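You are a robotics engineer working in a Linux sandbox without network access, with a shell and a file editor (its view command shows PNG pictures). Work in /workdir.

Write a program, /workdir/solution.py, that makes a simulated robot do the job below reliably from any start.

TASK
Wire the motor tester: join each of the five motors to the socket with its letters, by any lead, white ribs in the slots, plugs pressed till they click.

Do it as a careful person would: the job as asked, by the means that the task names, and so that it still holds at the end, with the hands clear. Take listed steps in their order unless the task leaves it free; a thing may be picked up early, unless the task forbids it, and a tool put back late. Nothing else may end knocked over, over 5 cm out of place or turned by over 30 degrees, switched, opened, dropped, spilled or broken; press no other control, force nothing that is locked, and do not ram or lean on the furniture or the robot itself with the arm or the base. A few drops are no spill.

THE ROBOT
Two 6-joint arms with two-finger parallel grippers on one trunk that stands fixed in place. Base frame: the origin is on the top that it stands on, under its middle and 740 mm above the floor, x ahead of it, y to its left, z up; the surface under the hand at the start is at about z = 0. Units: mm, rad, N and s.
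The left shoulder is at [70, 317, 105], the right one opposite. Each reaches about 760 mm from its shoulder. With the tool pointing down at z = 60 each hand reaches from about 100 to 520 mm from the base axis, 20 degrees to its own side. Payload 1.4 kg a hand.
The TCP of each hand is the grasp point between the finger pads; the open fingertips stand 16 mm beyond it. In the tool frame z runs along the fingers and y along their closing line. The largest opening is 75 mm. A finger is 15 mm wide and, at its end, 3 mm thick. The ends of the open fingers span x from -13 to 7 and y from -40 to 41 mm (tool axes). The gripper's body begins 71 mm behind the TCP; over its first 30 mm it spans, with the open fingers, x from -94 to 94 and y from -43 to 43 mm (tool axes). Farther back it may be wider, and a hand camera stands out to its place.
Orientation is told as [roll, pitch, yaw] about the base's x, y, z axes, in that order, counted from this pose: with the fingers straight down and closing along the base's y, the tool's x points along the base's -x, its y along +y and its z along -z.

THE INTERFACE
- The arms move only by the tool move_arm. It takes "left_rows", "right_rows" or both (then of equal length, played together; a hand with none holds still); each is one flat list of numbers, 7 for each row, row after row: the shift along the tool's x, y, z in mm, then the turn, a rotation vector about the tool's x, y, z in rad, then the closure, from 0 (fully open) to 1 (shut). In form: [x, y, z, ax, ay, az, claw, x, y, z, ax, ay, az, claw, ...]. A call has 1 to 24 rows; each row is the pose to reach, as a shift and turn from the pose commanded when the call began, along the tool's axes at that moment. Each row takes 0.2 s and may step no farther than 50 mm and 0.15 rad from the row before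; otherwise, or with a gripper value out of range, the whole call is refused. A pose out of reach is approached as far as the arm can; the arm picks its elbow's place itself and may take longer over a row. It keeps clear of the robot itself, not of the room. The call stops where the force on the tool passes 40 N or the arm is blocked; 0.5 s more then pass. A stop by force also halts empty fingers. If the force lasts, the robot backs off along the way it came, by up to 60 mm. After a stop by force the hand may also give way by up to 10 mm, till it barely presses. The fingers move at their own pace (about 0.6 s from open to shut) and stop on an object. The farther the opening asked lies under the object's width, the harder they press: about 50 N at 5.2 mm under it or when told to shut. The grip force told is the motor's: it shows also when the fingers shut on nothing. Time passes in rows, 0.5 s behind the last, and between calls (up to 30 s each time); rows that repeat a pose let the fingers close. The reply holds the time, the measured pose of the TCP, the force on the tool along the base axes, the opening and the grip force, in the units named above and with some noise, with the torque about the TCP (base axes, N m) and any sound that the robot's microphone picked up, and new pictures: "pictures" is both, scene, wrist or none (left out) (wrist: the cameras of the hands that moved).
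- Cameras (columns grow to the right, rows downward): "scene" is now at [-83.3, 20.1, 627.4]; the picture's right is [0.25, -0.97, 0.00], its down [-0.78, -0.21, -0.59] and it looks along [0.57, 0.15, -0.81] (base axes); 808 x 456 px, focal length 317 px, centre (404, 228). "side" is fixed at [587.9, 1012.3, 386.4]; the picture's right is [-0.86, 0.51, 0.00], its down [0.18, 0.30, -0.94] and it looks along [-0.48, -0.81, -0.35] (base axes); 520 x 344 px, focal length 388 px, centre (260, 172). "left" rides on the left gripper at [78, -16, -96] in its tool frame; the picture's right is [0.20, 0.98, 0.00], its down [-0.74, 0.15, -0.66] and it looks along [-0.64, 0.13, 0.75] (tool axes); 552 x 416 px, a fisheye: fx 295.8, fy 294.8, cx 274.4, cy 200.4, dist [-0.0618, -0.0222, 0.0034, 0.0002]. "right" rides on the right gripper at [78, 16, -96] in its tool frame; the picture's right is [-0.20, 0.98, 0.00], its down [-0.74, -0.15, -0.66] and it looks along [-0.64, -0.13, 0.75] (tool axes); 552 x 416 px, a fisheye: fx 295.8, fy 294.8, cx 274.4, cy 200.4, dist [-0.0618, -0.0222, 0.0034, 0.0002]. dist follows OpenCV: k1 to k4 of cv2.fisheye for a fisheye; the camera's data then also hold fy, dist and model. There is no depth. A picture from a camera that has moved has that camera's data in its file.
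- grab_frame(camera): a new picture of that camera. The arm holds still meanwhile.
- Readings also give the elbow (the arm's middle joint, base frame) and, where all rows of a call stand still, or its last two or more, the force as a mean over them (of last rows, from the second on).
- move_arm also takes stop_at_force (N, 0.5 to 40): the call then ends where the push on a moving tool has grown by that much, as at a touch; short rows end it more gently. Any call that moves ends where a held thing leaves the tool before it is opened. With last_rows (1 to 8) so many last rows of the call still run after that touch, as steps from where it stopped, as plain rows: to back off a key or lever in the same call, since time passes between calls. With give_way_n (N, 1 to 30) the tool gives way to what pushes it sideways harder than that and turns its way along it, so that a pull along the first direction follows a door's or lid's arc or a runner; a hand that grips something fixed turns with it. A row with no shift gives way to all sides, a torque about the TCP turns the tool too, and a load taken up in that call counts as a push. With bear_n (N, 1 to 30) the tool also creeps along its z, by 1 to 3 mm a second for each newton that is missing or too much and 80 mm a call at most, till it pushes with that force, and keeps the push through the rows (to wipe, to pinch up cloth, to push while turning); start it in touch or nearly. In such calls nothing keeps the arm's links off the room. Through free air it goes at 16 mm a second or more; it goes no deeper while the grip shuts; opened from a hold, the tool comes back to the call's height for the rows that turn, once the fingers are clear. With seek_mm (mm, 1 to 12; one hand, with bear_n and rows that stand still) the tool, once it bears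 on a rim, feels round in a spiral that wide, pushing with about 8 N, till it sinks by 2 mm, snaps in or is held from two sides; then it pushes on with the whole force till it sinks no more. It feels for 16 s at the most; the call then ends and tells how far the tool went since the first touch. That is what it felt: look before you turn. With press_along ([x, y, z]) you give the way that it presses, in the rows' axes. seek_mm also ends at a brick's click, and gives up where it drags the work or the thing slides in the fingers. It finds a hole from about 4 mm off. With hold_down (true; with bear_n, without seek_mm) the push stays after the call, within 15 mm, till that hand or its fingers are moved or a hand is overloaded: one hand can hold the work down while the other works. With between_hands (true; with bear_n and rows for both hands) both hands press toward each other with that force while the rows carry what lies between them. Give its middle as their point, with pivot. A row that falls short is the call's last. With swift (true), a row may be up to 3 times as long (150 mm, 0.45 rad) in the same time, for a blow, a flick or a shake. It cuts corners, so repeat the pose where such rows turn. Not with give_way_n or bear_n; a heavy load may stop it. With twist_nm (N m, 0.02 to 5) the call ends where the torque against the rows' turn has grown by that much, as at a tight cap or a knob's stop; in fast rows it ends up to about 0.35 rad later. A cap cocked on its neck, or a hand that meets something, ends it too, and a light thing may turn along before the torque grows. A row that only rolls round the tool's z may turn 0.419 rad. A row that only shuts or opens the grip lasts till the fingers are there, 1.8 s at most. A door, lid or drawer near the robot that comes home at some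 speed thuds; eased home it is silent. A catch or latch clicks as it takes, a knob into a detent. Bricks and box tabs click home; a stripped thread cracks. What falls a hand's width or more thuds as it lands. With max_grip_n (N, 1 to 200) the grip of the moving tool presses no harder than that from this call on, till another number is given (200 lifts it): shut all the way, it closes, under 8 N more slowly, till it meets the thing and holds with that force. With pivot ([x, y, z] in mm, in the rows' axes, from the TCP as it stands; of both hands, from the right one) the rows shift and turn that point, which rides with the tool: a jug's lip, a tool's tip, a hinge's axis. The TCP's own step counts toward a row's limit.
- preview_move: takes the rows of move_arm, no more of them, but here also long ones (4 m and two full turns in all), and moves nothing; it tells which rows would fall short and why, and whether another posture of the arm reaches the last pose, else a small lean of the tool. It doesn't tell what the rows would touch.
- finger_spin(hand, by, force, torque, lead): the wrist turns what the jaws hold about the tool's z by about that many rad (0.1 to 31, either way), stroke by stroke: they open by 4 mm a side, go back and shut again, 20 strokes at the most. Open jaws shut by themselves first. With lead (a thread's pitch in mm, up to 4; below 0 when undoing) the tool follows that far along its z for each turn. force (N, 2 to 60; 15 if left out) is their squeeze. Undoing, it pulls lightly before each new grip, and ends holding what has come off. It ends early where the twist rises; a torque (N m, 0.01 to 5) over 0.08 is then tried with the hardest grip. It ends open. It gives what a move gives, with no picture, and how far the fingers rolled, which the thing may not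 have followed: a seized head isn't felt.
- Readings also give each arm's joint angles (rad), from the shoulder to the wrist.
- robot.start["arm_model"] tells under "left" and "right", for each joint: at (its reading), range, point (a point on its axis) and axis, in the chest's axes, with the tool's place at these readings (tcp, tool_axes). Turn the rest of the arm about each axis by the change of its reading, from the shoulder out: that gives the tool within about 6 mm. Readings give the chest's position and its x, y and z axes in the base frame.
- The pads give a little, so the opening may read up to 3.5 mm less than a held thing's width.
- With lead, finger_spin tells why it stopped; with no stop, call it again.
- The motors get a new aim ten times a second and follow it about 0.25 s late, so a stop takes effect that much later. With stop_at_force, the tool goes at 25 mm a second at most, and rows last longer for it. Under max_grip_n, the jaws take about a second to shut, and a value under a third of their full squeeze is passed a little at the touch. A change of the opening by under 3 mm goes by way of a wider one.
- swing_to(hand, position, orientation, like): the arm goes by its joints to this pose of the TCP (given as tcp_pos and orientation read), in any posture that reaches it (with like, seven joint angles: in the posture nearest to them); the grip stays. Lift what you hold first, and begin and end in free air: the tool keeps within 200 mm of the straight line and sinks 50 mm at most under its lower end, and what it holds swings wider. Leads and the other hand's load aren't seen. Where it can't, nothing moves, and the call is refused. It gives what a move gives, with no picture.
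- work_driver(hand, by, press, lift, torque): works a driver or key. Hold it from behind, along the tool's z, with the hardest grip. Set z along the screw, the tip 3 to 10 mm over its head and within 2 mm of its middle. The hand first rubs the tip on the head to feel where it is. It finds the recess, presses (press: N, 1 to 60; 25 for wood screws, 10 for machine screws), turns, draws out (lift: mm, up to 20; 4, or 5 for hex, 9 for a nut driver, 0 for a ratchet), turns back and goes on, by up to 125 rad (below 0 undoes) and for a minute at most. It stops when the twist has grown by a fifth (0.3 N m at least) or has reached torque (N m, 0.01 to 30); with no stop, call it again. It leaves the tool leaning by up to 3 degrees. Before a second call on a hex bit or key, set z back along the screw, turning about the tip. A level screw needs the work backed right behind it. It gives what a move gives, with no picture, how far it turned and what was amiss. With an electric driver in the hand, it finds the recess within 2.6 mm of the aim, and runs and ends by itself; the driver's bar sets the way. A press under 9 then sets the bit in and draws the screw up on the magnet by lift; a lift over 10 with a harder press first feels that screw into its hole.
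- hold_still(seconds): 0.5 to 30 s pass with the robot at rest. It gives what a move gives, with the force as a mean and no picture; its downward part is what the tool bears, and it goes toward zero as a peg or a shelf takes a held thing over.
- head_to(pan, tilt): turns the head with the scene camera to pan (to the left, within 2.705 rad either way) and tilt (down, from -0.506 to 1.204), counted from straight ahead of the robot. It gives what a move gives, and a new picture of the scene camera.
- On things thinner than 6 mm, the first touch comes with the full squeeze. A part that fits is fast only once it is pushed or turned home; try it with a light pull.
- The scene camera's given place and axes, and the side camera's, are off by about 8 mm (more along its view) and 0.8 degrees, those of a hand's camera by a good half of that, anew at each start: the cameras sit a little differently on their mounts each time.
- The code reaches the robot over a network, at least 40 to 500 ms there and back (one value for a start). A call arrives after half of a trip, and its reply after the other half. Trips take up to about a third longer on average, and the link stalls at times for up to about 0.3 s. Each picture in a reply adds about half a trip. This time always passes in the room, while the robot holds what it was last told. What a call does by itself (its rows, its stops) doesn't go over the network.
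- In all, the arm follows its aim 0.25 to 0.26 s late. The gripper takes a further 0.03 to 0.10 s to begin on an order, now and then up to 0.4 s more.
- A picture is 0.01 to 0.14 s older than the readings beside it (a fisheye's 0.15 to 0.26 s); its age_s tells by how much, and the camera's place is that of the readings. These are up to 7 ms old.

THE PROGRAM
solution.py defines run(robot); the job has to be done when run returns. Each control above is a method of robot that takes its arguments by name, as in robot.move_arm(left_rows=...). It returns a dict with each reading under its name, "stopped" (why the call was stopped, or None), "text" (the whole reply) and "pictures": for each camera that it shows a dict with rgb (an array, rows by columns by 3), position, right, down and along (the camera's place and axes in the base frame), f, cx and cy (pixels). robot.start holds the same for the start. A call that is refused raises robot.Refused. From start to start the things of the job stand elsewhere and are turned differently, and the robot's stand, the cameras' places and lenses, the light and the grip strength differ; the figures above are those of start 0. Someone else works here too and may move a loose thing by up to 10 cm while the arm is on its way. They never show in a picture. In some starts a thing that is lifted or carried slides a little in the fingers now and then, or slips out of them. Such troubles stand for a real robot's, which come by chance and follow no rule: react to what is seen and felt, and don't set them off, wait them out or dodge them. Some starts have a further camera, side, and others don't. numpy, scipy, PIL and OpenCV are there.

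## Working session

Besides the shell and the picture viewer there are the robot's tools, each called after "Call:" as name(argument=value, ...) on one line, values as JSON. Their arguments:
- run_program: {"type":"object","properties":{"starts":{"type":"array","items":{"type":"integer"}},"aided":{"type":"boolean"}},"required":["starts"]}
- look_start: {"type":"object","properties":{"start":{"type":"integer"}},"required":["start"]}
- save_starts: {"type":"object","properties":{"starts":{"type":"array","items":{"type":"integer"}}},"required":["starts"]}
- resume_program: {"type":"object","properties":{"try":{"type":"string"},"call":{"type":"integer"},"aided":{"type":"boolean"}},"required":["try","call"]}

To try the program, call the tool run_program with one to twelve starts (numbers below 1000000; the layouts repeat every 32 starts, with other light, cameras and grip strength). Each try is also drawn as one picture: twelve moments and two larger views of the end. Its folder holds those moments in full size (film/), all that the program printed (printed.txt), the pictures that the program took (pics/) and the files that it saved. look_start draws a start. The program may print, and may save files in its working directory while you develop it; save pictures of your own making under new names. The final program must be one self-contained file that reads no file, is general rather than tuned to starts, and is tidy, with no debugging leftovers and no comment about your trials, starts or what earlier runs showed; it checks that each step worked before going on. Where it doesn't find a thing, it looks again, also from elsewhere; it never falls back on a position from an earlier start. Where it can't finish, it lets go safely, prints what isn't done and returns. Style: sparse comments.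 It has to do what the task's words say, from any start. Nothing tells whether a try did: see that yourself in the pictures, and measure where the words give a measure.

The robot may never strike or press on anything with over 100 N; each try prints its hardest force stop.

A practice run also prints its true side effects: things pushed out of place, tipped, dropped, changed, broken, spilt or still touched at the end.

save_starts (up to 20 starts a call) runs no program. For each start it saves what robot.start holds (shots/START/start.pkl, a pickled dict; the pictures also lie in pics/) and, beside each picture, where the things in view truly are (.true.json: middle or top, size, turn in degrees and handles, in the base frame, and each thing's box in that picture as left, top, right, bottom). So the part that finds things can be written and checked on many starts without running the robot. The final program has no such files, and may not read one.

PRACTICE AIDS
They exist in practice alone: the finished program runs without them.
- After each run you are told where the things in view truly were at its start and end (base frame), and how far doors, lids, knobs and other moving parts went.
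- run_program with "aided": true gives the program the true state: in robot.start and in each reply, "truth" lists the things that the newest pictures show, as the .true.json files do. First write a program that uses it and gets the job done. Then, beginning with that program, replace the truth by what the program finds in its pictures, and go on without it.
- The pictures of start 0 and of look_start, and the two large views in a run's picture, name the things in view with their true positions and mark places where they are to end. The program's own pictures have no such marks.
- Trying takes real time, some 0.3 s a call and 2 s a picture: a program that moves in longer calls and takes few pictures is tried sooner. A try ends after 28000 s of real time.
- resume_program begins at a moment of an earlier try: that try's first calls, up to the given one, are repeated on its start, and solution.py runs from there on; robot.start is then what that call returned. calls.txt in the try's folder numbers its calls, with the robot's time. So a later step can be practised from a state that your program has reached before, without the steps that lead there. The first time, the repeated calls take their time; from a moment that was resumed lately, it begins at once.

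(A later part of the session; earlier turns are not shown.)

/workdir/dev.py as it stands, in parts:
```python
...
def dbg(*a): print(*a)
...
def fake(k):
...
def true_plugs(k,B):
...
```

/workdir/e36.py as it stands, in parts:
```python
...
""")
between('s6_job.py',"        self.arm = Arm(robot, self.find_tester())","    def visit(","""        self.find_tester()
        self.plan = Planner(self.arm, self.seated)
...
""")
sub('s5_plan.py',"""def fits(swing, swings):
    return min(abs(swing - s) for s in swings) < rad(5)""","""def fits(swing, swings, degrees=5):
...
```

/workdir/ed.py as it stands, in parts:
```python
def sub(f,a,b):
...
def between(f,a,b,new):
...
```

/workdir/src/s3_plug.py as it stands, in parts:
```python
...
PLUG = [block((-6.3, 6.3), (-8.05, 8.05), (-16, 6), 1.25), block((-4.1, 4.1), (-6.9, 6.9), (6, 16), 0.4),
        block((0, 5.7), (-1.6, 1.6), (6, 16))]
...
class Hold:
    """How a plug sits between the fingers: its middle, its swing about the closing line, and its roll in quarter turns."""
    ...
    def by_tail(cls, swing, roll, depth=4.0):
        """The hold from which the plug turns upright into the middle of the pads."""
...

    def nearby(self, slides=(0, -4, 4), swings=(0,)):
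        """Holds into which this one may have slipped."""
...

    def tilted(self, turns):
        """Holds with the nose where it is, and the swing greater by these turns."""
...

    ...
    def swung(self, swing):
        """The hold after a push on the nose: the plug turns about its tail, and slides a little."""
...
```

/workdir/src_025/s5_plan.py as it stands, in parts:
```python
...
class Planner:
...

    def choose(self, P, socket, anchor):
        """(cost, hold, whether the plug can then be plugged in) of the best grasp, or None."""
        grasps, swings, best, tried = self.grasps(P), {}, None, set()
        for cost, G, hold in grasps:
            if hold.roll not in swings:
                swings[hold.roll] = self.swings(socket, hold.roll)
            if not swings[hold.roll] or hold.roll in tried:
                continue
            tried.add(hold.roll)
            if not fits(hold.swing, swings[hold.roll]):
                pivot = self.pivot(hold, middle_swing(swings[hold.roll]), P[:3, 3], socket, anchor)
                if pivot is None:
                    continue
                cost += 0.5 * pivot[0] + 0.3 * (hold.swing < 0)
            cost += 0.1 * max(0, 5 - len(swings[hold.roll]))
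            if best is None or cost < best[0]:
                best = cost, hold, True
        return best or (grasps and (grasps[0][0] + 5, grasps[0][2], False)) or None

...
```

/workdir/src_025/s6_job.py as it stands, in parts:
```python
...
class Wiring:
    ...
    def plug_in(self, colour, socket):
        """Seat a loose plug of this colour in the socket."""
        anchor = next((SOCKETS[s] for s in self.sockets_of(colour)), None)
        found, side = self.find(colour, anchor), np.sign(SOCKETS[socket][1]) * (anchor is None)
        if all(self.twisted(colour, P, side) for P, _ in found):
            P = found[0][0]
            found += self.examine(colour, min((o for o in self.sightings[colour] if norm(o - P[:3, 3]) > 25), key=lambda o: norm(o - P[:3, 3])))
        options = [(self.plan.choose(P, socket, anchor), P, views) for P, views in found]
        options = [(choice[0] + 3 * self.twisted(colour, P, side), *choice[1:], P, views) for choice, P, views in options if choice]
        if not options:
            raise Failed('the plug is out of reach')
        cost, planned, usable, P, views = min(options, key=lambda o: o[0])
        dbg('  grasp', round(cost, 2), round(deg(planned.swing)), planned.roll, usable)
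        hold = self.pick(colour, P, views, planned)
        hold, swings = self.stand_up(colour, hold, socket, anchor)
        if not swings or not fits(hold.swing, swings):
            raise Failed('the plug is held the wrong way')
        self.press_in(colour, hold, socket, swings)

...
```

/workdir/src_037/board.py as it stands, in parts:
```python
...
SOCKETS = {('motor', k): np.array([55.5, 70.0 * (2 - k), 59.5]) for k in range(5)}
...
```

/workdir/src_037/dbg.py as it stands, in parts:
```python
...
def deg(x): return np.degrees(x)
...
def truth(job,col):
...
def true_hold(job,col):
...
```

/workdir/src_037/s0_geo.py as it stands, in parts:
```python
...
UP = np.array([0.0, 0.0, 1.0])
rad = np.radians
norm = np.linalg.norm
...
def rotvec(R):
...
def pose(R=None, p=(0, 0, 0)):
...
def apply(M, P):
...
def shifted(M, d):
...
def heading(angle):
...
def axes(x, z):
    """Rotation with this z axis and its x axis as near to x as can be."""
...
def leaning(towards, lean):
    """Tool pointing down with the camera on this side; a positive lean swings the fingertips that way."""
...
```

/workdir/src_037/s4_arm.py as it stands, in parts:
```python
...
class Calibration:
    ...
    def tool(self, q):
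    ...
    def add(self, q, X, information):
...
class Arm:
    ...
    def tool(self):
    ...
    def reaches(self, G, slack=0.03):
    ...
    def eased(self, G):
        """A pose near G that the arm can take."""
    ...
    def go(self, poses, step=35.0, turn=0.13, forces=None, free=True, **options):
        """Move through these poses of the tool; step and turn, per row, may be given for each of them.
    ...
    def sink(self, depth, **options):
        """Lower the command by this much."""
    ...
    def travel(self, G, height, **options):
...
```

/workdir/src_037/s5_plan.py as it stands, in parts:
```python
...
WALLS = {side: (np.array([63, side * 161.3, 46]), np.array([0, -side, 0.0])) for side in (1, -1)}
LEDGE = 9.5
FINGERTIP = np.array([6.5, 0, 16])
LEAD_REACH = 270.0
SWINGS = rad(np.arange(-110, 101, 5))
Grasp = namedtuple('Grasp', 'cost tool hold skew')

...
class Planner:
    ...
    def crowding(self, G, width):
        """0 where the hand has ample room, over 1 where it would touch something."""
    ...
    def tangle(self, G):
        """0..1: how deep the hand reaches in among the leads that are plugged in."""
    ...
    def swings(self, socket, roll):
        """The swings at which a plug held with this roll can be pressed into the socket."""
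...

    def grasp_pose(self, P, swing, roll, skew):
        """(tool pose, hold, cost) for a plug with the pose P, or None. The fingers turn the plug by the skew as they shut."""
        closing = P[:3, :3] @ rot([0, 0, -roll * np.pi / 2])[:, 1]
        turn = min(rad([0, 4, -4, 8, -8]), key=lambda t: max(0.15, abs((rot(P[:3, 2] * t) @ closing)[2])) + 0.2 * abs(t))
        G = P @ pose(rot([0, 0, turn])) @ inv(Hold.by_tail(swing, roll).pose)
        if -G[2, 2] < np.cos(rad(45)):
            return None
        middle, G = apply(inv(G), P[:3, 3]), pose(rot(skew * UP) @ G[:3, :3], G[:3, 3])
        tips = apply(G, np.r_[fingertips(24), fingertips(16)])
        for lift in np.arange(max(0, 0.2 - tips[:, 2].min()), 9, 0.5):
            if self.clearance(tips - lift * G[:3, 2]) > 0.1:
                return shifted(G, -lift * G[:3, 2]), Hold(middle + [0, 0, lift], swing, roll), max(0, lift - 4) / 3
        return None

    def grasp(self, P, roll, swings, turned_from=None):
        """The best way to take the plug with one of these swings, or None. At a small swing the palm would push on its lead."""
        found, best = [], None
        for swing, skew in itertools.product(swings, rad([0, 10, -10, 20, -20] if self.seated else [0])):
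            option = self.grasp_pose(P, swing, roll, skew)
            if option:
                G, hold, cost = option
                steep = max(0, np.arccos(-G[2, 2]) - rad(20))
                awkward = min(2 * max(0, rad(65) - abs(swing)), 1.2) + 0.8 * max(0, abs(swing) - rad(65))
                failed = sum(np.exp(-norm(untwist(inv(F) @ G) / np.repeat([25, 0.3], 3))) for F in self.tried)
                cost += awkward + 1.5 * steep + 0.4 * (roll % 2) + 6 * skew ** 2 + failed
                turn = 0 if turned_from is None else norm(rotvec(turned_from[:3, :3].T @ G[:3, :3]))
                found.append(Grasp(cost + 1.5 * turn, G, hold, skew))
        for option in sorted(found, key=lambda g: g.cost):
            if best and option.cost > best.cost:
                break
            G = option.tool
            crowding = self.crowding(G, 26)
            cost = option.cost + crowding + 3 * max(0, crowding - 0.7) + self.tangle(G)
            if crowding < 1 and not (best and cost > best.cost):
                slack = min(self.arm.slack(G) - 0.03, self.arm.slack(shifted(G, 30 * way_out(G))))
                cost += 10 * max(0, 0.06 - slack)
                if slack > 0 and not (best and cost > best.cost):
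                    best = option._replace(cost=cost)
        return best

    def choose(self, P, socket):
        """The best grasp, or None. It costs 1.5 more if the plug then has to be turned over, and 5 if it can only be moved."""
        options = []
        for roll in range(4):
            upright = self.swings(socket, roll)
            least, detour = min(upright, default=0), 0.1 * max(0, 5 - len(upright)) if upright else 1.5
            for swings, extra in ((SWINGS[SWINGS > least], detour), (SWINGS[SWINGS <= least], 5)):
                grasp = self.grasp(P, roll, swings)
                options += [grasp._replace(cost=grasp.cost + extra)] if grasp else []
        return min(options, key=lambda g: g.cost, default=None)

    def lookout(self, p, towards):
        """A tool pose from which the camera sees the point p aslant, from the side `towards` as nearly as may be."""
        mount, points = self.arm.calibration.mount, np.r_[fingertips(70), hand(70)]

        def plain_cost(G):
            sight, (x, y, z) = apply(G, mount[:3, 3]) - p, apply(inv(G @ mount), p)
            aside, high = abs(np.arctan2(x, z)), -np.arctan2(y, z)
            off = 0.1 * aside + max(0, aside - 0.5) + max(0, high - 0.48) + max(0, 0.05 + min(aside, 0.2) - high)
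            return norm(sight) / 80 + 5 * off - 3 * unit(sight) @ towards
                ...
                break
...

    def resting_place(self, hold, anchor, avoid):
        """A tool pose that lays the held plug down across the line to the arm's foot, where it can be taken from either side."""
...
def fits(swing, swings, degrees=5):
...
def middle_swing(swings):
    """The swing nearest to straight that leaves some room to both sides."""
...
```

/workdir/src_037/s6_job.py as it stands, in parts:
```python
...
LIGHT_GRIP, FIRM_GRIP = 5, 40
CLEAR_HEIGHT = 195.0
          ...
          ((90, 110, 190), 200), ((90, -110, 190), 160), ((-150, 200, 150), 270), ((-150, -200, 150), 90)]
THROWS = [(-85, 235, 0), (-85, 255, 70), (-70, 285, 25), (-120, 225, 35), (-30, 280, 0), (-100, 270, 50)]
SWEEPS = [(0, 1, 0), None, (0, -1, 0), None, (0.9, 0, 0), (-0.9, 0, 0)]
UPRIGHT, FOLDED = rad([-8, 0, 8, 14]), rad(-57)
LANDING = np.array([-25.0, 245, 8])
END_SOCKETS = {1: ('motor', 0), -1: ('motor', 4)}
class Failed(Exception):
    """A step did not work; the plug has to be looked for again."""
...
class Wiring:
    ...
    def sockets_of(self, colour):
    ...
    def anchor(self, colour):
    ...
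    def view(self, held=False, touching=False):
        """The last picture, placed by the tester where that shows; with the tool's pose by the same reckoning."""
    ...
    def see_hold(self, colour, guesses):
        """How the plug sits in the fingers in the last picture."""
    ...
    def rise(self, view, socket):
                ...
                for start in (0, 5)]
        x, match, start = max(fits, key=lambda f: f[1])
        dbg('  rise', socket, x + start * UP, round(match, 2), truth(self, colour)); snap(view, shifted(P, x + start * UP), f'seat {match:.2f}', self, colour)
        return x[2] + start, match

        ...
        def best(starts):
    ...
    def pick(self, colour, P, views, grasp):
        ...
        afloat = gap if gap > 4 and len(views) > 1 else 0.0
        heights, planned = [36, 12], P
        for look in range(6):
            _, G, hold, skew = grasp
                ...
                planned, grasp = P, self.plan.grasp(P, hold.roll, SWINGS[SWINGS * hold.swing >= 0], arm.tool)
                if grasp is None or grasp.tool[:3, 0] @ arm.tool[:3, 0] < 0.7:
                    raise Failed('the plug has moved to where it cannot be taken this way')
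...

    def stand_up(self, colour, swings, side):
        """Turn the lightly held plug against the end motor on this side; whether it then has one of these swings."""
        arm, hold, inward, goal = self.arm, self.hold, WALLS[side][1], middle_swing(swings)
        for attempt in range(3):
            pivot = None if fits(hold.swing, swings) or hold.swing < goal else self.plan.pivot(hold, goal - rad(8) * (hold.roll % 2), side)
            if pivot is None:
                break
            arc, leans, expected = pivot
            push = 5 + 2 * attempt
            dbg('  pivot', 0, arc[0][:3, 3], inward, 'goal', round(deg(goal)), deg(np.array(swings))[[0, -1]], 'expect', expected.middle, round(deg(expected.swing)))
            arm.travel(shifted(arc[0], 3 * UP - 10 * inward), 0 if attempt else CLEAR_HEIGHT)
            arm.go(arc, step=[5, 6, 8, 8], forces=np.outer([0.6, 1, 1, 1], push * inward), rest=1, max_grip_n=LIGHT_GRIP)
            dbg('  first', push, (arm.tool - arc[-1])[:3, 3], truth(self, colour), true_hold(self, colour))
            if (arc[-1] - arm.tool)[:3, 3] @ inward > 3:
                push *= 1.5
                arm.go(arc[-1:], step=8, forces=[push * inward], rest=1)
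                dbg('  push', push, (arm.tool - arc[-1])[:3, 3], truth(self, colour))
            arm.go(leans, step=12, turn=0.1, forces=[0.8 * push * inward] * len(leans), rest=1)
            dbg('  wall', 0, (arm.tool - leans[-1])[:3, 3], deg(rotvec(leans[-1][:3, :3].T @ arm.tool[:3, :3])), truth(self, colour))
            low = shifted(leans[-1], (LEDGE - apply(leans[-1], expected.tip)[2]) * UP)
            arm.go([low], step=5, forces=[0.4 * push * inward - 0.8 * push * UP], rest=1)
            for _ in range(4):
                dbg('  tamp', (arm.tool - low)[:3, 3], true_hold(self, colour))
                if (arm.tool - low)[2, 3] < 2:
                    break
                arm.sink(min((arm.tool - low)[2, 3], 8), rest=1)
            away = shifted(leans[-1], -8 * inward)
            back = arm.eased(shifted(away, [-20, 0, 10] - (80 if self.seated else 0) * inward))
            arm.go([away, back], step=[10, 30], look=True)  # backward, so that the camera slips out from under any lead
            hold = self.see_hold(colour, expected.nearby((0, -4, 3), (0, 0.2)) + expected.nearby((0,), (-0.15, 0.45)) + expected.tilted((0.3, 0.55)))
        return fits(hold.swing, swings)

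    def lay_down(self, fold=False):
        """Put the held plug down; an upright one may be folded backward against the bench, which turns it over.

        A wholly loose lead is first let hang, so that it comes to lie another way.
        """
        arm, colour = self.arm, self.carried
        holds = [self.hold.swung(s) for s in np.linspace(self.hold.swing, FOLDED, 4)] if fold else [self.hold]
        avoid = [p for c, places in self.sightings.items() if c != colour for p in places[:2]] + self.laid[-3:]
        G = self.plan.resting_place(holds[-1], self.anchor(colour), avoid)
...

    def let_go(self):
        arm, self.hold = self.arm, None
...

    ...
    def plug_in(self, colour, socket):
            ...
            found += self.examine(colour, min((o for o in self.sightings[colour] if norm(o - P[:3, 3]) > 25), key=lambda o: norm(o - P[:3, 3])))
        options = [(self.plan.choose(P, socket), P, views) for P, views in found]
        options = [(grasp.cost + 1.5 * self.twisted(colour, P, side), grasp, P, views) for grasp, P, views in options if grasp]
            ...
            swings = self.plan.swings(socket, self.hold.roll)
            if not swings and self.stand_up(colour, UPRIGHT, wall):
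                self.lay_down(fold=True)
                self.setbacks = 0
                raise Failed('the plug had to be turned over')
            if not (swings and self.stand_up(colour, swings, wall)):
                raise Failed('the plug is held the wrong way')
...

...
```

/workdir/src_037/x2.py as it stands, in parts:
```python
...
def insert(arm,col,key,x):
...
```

View /workdir/v/a.png

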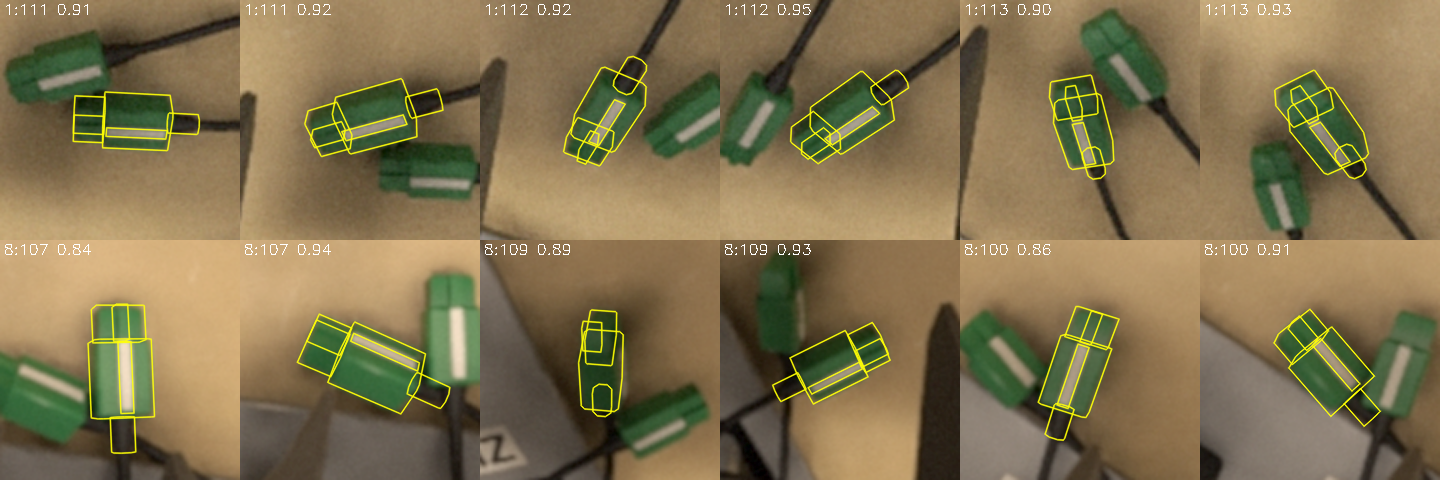

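```bash
cd /workdir; python3 - <<'E'
from ed import *
sub('s6_job.py',"""                       key=lambda f: f[1])
        Q, match = best([P]""","""                       key=lambda f: f[1] - 0.005 * norm((f[0] - P)[:3, 3]))
        Q, match = best([P]""")
sub('s6_job.py',"UPRIGHT, FOLDED = rad([-8, 0, 8, 14]), rad(-57)\n","")
sub('s6_job.py',"THROWS = [(-85, 235, 0), (-85, 255, 70), (-70, 285, 25), (-120, 225, 35), (-30, 280, 0), (-100, 270, 50)]",
 "THROWS = [(-85, 245, 0), (-85, 255, 70), (-70, 285, 25), (-120, 225, 35), (-30, 280, 0), (-100, 270, 50)]")
between('s6_job.py','    def stand_up(','    def let_go(','''    def stand_up(self, colour, swings, side):
        """Turn the lightly held plug in the fingers; whether it then has one of these swings."""
        goal = middle_swing(swings)
        for attempt in range(3):
            before = self.hold.swing
            if fits(before, swings):
                break
            expected = self.vault(goal) if before < goal else self.pivot(goal, side, attempt)
            if expected is None:
                break
            self.see_hold(colour, expected.nearby((0, -4, 3), (0, 0.2)) + expected.nearby((0,), (-0.15, 0.45)) + expected.tilted((0.3, 0.55)))
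            if goal < before < self.hold.swing + rad(3):
                break
        return fits(self.hold.swing, swings)

    def pivot(self, goal, side, attempt):
        """Turn a plug that points forward against the end motor on this side; gives the hold to expect."""
        arm, inward, push, colour = self.arm, WALLS[side][1], 5 + 2 * attempt, self.carried
        plan = self.plan.pivot(self.hold, goal - rad(8) * (self.hold.roll % 2), side)
        if plan is None:
            return None
        arc, leans, expected = plan
        dbg('  pivot', 0, arc[0][:3, 3], inward, 'goal', round(deg(goal)), [0, 0], 'expect', expected.middle, round(deg(expected.swing)))
        near = norm((arm.tool - arc[0])[:2, 3]) < 100 and arm.tool[:3, 0] @ inward > 0.7
        arm.travel(shifted(arc[0], 3 * UP - 10 * inward), 0 if near and attempt else CLEAR_HEIGHT)
        arm.go(arc, step=[5, 6, 8, 8], forces=np.outer([0.6, 1, 1, 1], push * inward), rest=1, max_grip_n=LIGHT_GRIP)
        dbg('  first', push, (arm.tool - arc[-1])[:3, 3], truth(self, colour), true_hold(self, colour))
        if (arc[-1] - arm.tool)[:3, 3] @ inward > 3:
            push *= 1.5
            arm.go(arc[-1:], step=8, forces=[push * inward], rest=1)
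            dbg('  push', push, (arm.tool - arc[-1])[:3, 3], truth(self, colour))
        arm.go(leans, step=12, turn=0.1, forces=[0.8 * push * inward] * len(leans), rest=1)
        dbg('  wall', 0, (arm.tool - leans[-1])[:3, 3], deg(rotvec(leans[-1][:3, :3].T @ arm.tool[:3, :3])), truth(self, colour))
        low = shifted(leans[-1], (LEDGE - apply(leans[-1], expected.tip)[2]) * UP)
        arm.go([low], step=5, forces=[0.4 * push * inward - 0.8 * push * UP], rest=1)
        for _ in range(4):
            dbg('  tamp', (arm.tool - low)[:3, 3], true_hold(self, colour))
            if (arm.tool - low)[2, 3] < 2.5:
                break
            arm.sink(min((arm.tool - low)[2, 3], 6), rest=1)
        away = shifted(leans[-1], -8 * inward)
        back = arm.eased(shifted(away, [-20, 0, 10] - (80 if self.seated else 0) * inward))
        arm.go([away, back], step=[10, 30], look=True)  # backward, so that the camera slips out from under any lead
        return expected

    def vault(self, goal):
        """Lever a plug that points backward upright against an empty socket; gives the hold to expect."""
        arm, colour, arc = self.arm, self.carried, self.plan.vault(self.hold, goal, self.anchor(self.carried))
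        if arc is None:
            return None
        dbg('  vault', arc[0][:3, 3], round(deg(arc[0][2, 0])), round(deg(arc[-1][2, 0])), 'goal', round(deg(goal)))
        above = shifted(arc[0], [-5, 0, 14])
        arm.travel(above, CLEAR_HEIGHT if norm((arm.tool - above)[:2, 3]) > 50 else 0, look=True)
        self.view(held=True)
        arc = [self.correction @ G for G in arc]
        arm.go([shifted(arc[0], [-5, 0, 0])], step=5)
        dbg('  vset', (arm.tool - arc[0])[:3, 3], truth(self, colour), true_hold(self, colour))
        arm.go(arc, step=5, forces=np.outer([2, 5, 4.5, 3.5, 2.5], [1, 0, 0]) - UP, rest=1, max_grip_n=LIGHT_GRIP)
        for push in (4, 6):
            dbg('  vend', (arm.tool - arc[-1])[:3, 3], truth(self, colour), true_hold(self, colour))
            if (arc[-1] - arm.tool)[0, 3] < 2:
                break
            arm.go(arc[-1:], step=5, forces=[[push, 0, -1]], rest=1)
        arm.go([shifted(arm.tool, [-3, 0, 3]), arm.eased(shifted(arc[-1], 40 * UP))], step=[8, 15], look=True)
        return self.hold.swung(goal)

    def lay_down(self):
        """Put the held plug down. A wholly loose lead is first let hang, so that it comes to lie another way."""
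        arm, colour = self.arm, self.carried
        avoid = [p for c, places in self.sightings.items() if c != colour for p in places[:2]] + self.laid[-3:]
        G = self.plan.resting_place(self.hold, self.anchor(colour), avoid)
        if G is None:
            raise Failed('no place to lay the plug')
        dbg('  lay', G[:3, 3], G[:3, 0])
        above = shifted(G, 12 * UP)
        if self.sockets_of(colour):
            arm.travel(above, CLEAR_HEIGHT)
        else:
            aside = 70 * heading(rad(20 + 140 * len(self.laid) % 210)) * [1, np.sign(G[1, 3]), 0]
            arm.travel(arm.eased(pose(leaning(G[:3, 0] * [1, 1, 0], 0), G[:3, 3] + aside + 130 * UP)), 300)
            arm.go([above], step=25)
        arm.go([G], step=6, free=False, rest=1)
        dbg('  laid', (arm.tool - G)[:3, 3], truth(self, colour), true_hold(self, colour))
        self.laid.append(apply(G, self.hold.middle))
        self.sightings[colour].insert(0, self.laid[-1])
        self.let_go()

''')
sub('s6_job.py',"""            if not swings and self.stand_up(colour, UPRIGHT, wall):
                self.lay_down(fold=True)
                self.setbacks = 0
                raise Failed('the plug had to be turned over')
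""","")
sub('s6_job.py',"self.plan.choose(P, socket)","self.plan.choose(P, socket, anchor)")
sub('s6_job.py',"heights, planned = [36, 12], P\n","heights, planned, dearest = [36, 12], P, grasp.cost + 2\n")
sub('s6_job.py',"if grasp is None or grasp.tool[:3, 0] @ arm.tool[:3, 0] < 0.7:","if grasp is None or grasp.cost > dearest or grasp.tool[:3, 0] @ arm.tool[:3, 0] < 0.7:")
sub('s5_plan.py',"    def grasp_pose(",'''    def vault(self, hold, goal, anchor):
        """Tool poses that carry the plug's tail over its nose, which rests against an empty socket's front; None if there are none."""
        options = []
        for socket, lean in itertools.product(set(SOCKETS) - set(self.seated), rad([16, 8, 0])):
            foot, arc = SOCKETS[socket] - [6.8, 0, 11.3], []
            for share in np.linspace(0, 1, 5):
                R = leaning([-1, 0], lean - share * (lean + goal))
                nose = apply(pose(R) @ hold.swung(hold.swing + share * (goal - hold.swing)).pose, np.concatenate(PLUG[1:]))
                nose = nose[np.concatenate(PLUG[1:])[:, 2] > 15]
                arc.append(pose(R, foot - [nose[:, 0].max(), 0, nose[:, 2].min()]))
            span = 0 if anchor is None else norm((foot - anchor)[:2])
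            if span < LEAD_REACH and all(self.arm.reaches(G, 0.02) for G in (arc[0], shifted(arc[0], [-5, 0, 14]), arc[-1])):
                cost = span / 300 - 2 * lean + (socket[0] == 'motor') + self.tangle(arc[0]) + self.crowding(arc[0], 16)
                options.append((cost, arc))
        return min(options, key=lambda o: o[0], default=[None, None])[1]

    def grasp_pose(''')
sub('s5_plan.py',"""                failed = sum(""","""                awkward += 3 * max(0, -swing - rad(55)) + (roll % 2) * (0.4 + 9 * max(0, swing - rad(85)) + 5 * skew ** 2)
                failed = sum(""")
sub('s5_plan.py',"awkward = min(2 * max(0, rad(65) - abs(swing)), 1.2)","awkward = min(2 * max(0, rad(65 if swing > 0 else 45) - abs(swing)), 1.2)")
sub('s5_plan.py',"cost += awkward + 1.5 * steep + 0.4 * (roll % 2) + 6","cost += awkward + 1.5 * steep + 6")
between('s5_plan.py','    def choose(','    def lookout(','''    def choose(self, P, socket, anchor):
        """The best grasp, or None. It costs 5 more if the plug can then only be laid down elsewhere."""
        options = []
        for roll in range(4):
            upright = self.swings(socket, roll)
            detours = np.full(len(SWINGS), 5.0)
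            if upright:
                if roll in VAULTED and self.vault(Hold.by_tail(rad(-55), roll), middle_swing(upright), anchor):
                    detours[SWINGS > rad(-71)] = 0.8
                detours[SWINGS > min(upright)] = 0.1 * max(0, 5 - len(upright))
            for detour in set(detours):
                grasp = self.grasp(P, roll, SWINGS[detours == detour])
                options += [grasp._replace(cost=grasp.cost + detour)] if grasp else []
        return min(options, key=lambda g: g.cost, default=None)

''')
sub('s5_plan.py',"LEAD_REACH = 270.0\n","LEAD_REACH = 270.0\nVAULTED = [0]\n")
E
cat > t80.py <<'E'
from dev import *
seen=set()
for k in range(32):
    arm,pl,B=fake(k); o=tuple((np.round((B[:2,3]-[297,270])/50)*50+[297,270]).astype(int))
    T=true_plugs(k,B)
    rev=[(c[0][0],g and (round(deg(g.hold.swing)),round(g.cost,1))) for c,P in T.items() for g in [pl.grasp(P,2,SWINGS[(SWINGS<0)&(SWINGS>rad(-71))])] if g]
    print(k,o,rev)
    if o in seen: continue
    seen.add(o); order=[[('motor',3),('box',1)],[('motor',2),('box',4)],[('motor',1),('box',0)],[('motor',0),('box',2)],[('motor',4),('box',3)]]; pl.seated.clear()
    for j,(side,(m,b)) in enumerate(zip((1,-1,1,1,-1),order)):
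        pl.seated[END_SOCKETS[side]]='c%d'%j; sw=pl.swings(b,0); t=time.time()
        arc=pl.vault(Hold.by_tail(rad(-55),0),middle_swing(sw),SOCKETS[END_SOCKETS[side]])
        gs=[pl.grasp(pose(axes(-UP,heading(side*rad(be))*.98-.18*UP),(x,side*y,8)),0,SWINGS[(SWINGS<0)&(SWINGS>rad(-71))]) for x,y,be in ((30,310,100),(15,300,122),(-20,245,156))]
        print('    job',j,'goal',round(deg(middle_swing(sw))),arc and (arc[0][:3,3],round(deg(arc[0][2,0]))),[g and (round(deg(g.hold.swing)),round(g.cost,1)) for g in gs])
        del pl.seated[END_SOCKETS[side]]; pl.seated[m]=pl.seated[b]='c%d'%j
    pl.seated.clear()
E
python3 t80.py
```

```text
0 (np.int64(297), np.int64(270)) []
    job 0 goal 2 (array([-82.6,  50. ,  64.1]), 16) [(-55, np.float64(0.5)), (-55, np.float64(0.1)), (-60, np.float64(0.4))]
    job 1 goal 2 (array([ -82.6, -100. ,   64.1]), 16) [(-55, np.float64(0.8)), (-55, np.float64(0.3)), (-60, np.float64(0.5))]
    job 2 goal 2 (array([-82.6, 100. ,  64.1]), 16) [(-55, np.float64(0.5)), (-55, np.float64(0.1)), (-60, np.float64(0.4))]
    job 3 goal 2 (array([-82.6,   0. ,  64.1]), 16) [(-55, np.float64(0.5)), (-55, np.float64(0.1)), (-60, np.float64(0.4))]
    job 4 goal 2 (array([-82.6, -50. ,  64.1]), 16) [(-55, np.float64(0.8)), (-55, np.float64(0.3)), (-60, np.float64(0.5))]
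1 (np.int64(297), np.int64(270)) []
2 (np.int64(297), np.int64(170)) []
    job 0 goal 2 (array([-82.6,  50. ,  64.1]), 16) [(-55, np.float64(0.5)), (-55, np.float64(0.1)), (-65, np.float64(1.6))]
    job 1 goal 2 (array([ -82.6, -100. ,   64.1]), 16) [(-55, np.float64(0.8)), (-55, np.float64(0.3)), (-55, np.float64(0.4))]
    job 2 goal 2 (array([-82.6, 100. ,  64.1]), 16) [(-55, np.float64(0.5)), (-55, np.float64(0.1)), (-65, np.float64(1.6))]
    job 3 goal 2 (array([-82.6,   0. ,  64.1]), 16) [(-55, np.float64(0.5)), (-55, np.float64(0.1)), (-65, np.float64(1.6))]
    job 4 goal 2 (array([-82.6, -50. ,  64.1]), 16) [(-55, np.float64(0.8)), (-55, np.float64(0.3)), (-55, np.float64(0.4))]
3 (np.int64(247), np.int64(270)) [('g', (-65, np.float64(1.3))), ('g', (-65, np.float64(1.3)))]
    job 0 goal -14 (array([-82.6,   0. ,  64.1]), 16) [(-55, np.float64(0.5)), (-55, np.float64(0.1)), (-60, np.float64(0.3))]
    job 1 goal 2 (array([ -82.6, -100. ,   64.1]), 16) [(-55, np.float64(0.8)), (-55, np.float64(0.3)), (-55, np.float64(0.4))]
    job 2 goal -2 (array([-82.6, 100. ,  64.1]), 16) [(-55, np.float64(0.5)), (-55, np.float64(0.1)), (-60, np.float64(0.3))]
    job 3 goal -10 (array([-82.6,   0. ,  64.1]), 16) [(-55, np.float64(0.5)), (-55, np.float64(0.1)), (-60, np.float64(0.3))]
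    job 4 goal 2 (array([-82.6, -50. ,  64.1]), 16) [(-55, np.float64(0.8)), (-55, np.float64(0.3)), (-55, np.float64(0.4))]
4 (np.int64(247), np.int64(270)) []
5 (np.int64(247), np.int64(320)) []
    job 0 goal 2 (array([-82.6,  50. ,  64.1]), 16) [(-55, np.float64(0.5)), (-55, np.float64(0.1)), (-60, np.float64(0.3))]
    job 1 goal 2 (array([ -82.6, -100. ,   64.1]), 16) [(-55, np.float64(0.8)), (-55, np.float64(0.3)), (-60, np.float64(0.5))]
    job 2 goal 2 (array([-82.6, 100. ,  64.1]), 16) [(-55, np.float64(0.5)), (-55, np.float64(0.1)), (-60, np.float64(0.3))]
    job 3 goal -14 (array([-82.6, -50. ,  64.1]), 16) [(-55, np.float64(0.5)), (-55, np.float64(0.1)), (-60, np.float64(0.3))]
    job 4 goal -6 (array([-82.6, -50. ,  64.1]), 16) [(-55, np.float64(0.8)), (-55, np.float64(0.3)), (-60, np.float64(0.5))]
6 (np.int64(297), np.int64(320)) [('o', (-65, np.float64(1.3))), ('o', (-65, np.float64(1.3)))]
    job 0 goal 2 (array([-82.6,  50. ,  64.1]), 16) [(-55, np.float64(0.5)), (-55, np.float64(0.1)), (-60, np.float64(0.3))]
    job 1 goal 2 (array([ -82.6, -100. ,   64.1]), 16) [(-55, np.float64(0.8)), (-55, np.float64(0.3)), (-65, np.float64(1.1))]
    job 2 goal 2 (array([-82.6, 100. ,  64.1]), 16) [(-55, np.float64(0.5)), (-55, np.float64(0.1)), (-60, np.float64(0.3))]
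    job 3 goal 2 (array([-82.6,   0. ,  64.1]), 16) [(-55, np.float64(0.5)), (-55, np.float64(0.1)), (-60, np.float64(0.3))]
    job 4 goal 2 (array([-82.6, -50. ,  64.1]), 16) [(-55, np.float64(0.8)), (-55, np.float64(0.3)), (-65, np.float64(1.1))]
7 (np.int64(247), np.int64(320)) [('g', (-70, np.float64(1.7))), ('g', (-65, np.float64(1.3))), ('o', (-65, np.float64(1.3))), ('o', (-65, np.float64(1.3)))]
8 (np.int64(297), np.int64(270)) []
9 (np.int64(297), np.int64(270)) []
10 (np.int64(297), np.int64(220)) [('b', (-65, np.float64(1.3))), ('b', (-65, np.float64(1.3)))]
    job 0 goal 2 (array([-82.6,  50. ,  64.1]), 16) [(-55, np.float64(0.5)), (-55, np.float64(0.1)), (-70, np.float64(1.0))]
    job 1 goal 2 (array([ -82.6, -100. ,   64.1]), 16) [(-55, np.float64(0.8)), (-55, np.float64(0.3)), (-55, np.float64(0.4))]
    job 2 goal 2 (array([-82.6, 100. ,  64.1]), 16) [(-55, np.float64(0.5)), (-55, np.float64(0.1)), (-70, np.float64(1.0))]
    job 3 goal 2 (array([-82.6,   0. ,  64.1]), 16) [(-55, np.float64(0.5)), (-55, np.float64(0.1)), (-70, np.float64(1.0))]
    job 4 goal 2 (array([-82.6, -50. ,  64.1]), 16) [(-55, np.float64(0.8)), (-55, np.float64(0.3)), (-55, np.float64(0.4))]
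11 (np.int64(297), np.int64(270)) []
12 (np.int64(297), np.int64(270)) []
13 (np.int64(297), np.int64(270)) [('g', (-65, np.float64(1.3))), ('g', (-65, np.float64(1.5)))]
14 (np.int64(247), np.int64(220)) [('g', (-70, np.float64(1.7)))]
    job 0 goal -10 (array([-82.6,  50. ,  64.1]), 16) [(-55, np.float64(0.5)), (-55, np.float64(0.1)), (-60, np.float64(0.4))]
    job 1 goal 2 (array([ -82.6, -100. ,   64.1]), 16) [(-55, np.float64(0.8)), (-55, np.float64(0.3)), (-55, np.float64(0.4))]
    job 2 goal -8 (array([27.4, 70. , 85.2]), 16) [(-55, np.float64(0.5)), (-55, np.float64(0.1)), (-60, np.float64(0.4))]
    job 3 goal 2 (array([-82.6,   0. ,  64.1]), 16) [(-55, np.float64(0.5)), (-55, np.float64(0.1)), (-60, np.float64(0.4))]
    job 4 goal 2 (array([-82.6, -50. ,  64.1]), 16) [(-55, np.float64(0.8)), (-55, np.float64(0.3)), (-55, np.float64(0.4))]
15 (np.int64(247), np.int64(220)) []
16 (np.int64(297), np.int64(270)) [('g', (-70, np.float64(1.1))), ('g', (-65, np.float64(1.3)))]
17 (np.int64(297), np.int64(270)) []
18 (np.int64(297), np.int64(270)) []
19 (np.int64(297), np.int64(270)) [('o', (-65, np.float64(1.3))), ('o', (-65, np.float64(1.3)))]
20 (np.int64(297), np.int64(270)) [('o', (-70, np.float64(1.5))), ('o', (-70, np.float64(1.4)))]
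21 (np.int64(297), np.int64(270)) []
22 (np.int64(297), np.int64(270)) []
23 (np.int64(297), np.int64(270)) []
24 (np.int64(297), np.int64(270)) []
25 (np.int64(297), np.int64(270)) [('g', (-65, np.float64(1.3))), ('g', (-65, np.float64(1.3)))]
26 (np.int64(297), np.int64(220)) []
27 (np.int64(297), np.int64(270)) [('g', (-65, np.float64(1.3))), ('g', (-70, np.float64(1.6))), ('o', (-70, np.float64(1.4))), ('o', (-70, np.float64(1.5)))]
28 (np.int64(297), np.int64(220)) [('g', (-65, np.float64(1.3))), ('g', (-65, np.float64(1.3)))]
29 (np.int64(297), np.int64(270)) [('b', (-70, np.float64(1.4))), ('b', (-65, np.float64(1.3)))]
30 (np.int64(297), np.int64(320)) []
31 (np.int64(297), np.int64(270)) [('b', (-70, np.float64(1.9))), ('g', (-65, np.float64(1.3))), ('g', (-65, np.float64(1.3)))]
```

```bash
cd /workdir; sed -i 's/set(self.seated), rad(\[16, 8, 0\]))/set(self.seated), rad([22, 16, 8, 0]))/' src/s5_plan.py; cat > /tmp/x.py <<'E'
CAP=420
import os
VAULTED=[0,1,3]
_st=int(os.getcwd().split('start')[-1]) if 'start' in os.getcwd() else 0
if _st in (0,15,30,13): THROWS[0]=(-85,255,-70)
if _st in (6,1,9,2): THROWS[0]=(-85,262,0)
_choose=Planner.choose
def _choose2(self,P,socket,anchor):
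    g=_choose(self,P,socket,anchor)
    if anchor is not None:
        o=[self.grasp(P,r,SWINGS[(SWINGS<rad(-30))&(SWINGS>rad(-71))]) for r in (0,1,3)]
        o=[x for x in o if x and x.cost<2.7]
        if o: return min(o,key=lambda x:x.cost)
    return g
Planner.choose=_choose2
E
./b.sh < /tmp/x.py; python3 -c "import solution"
```

```text
(no output)
```

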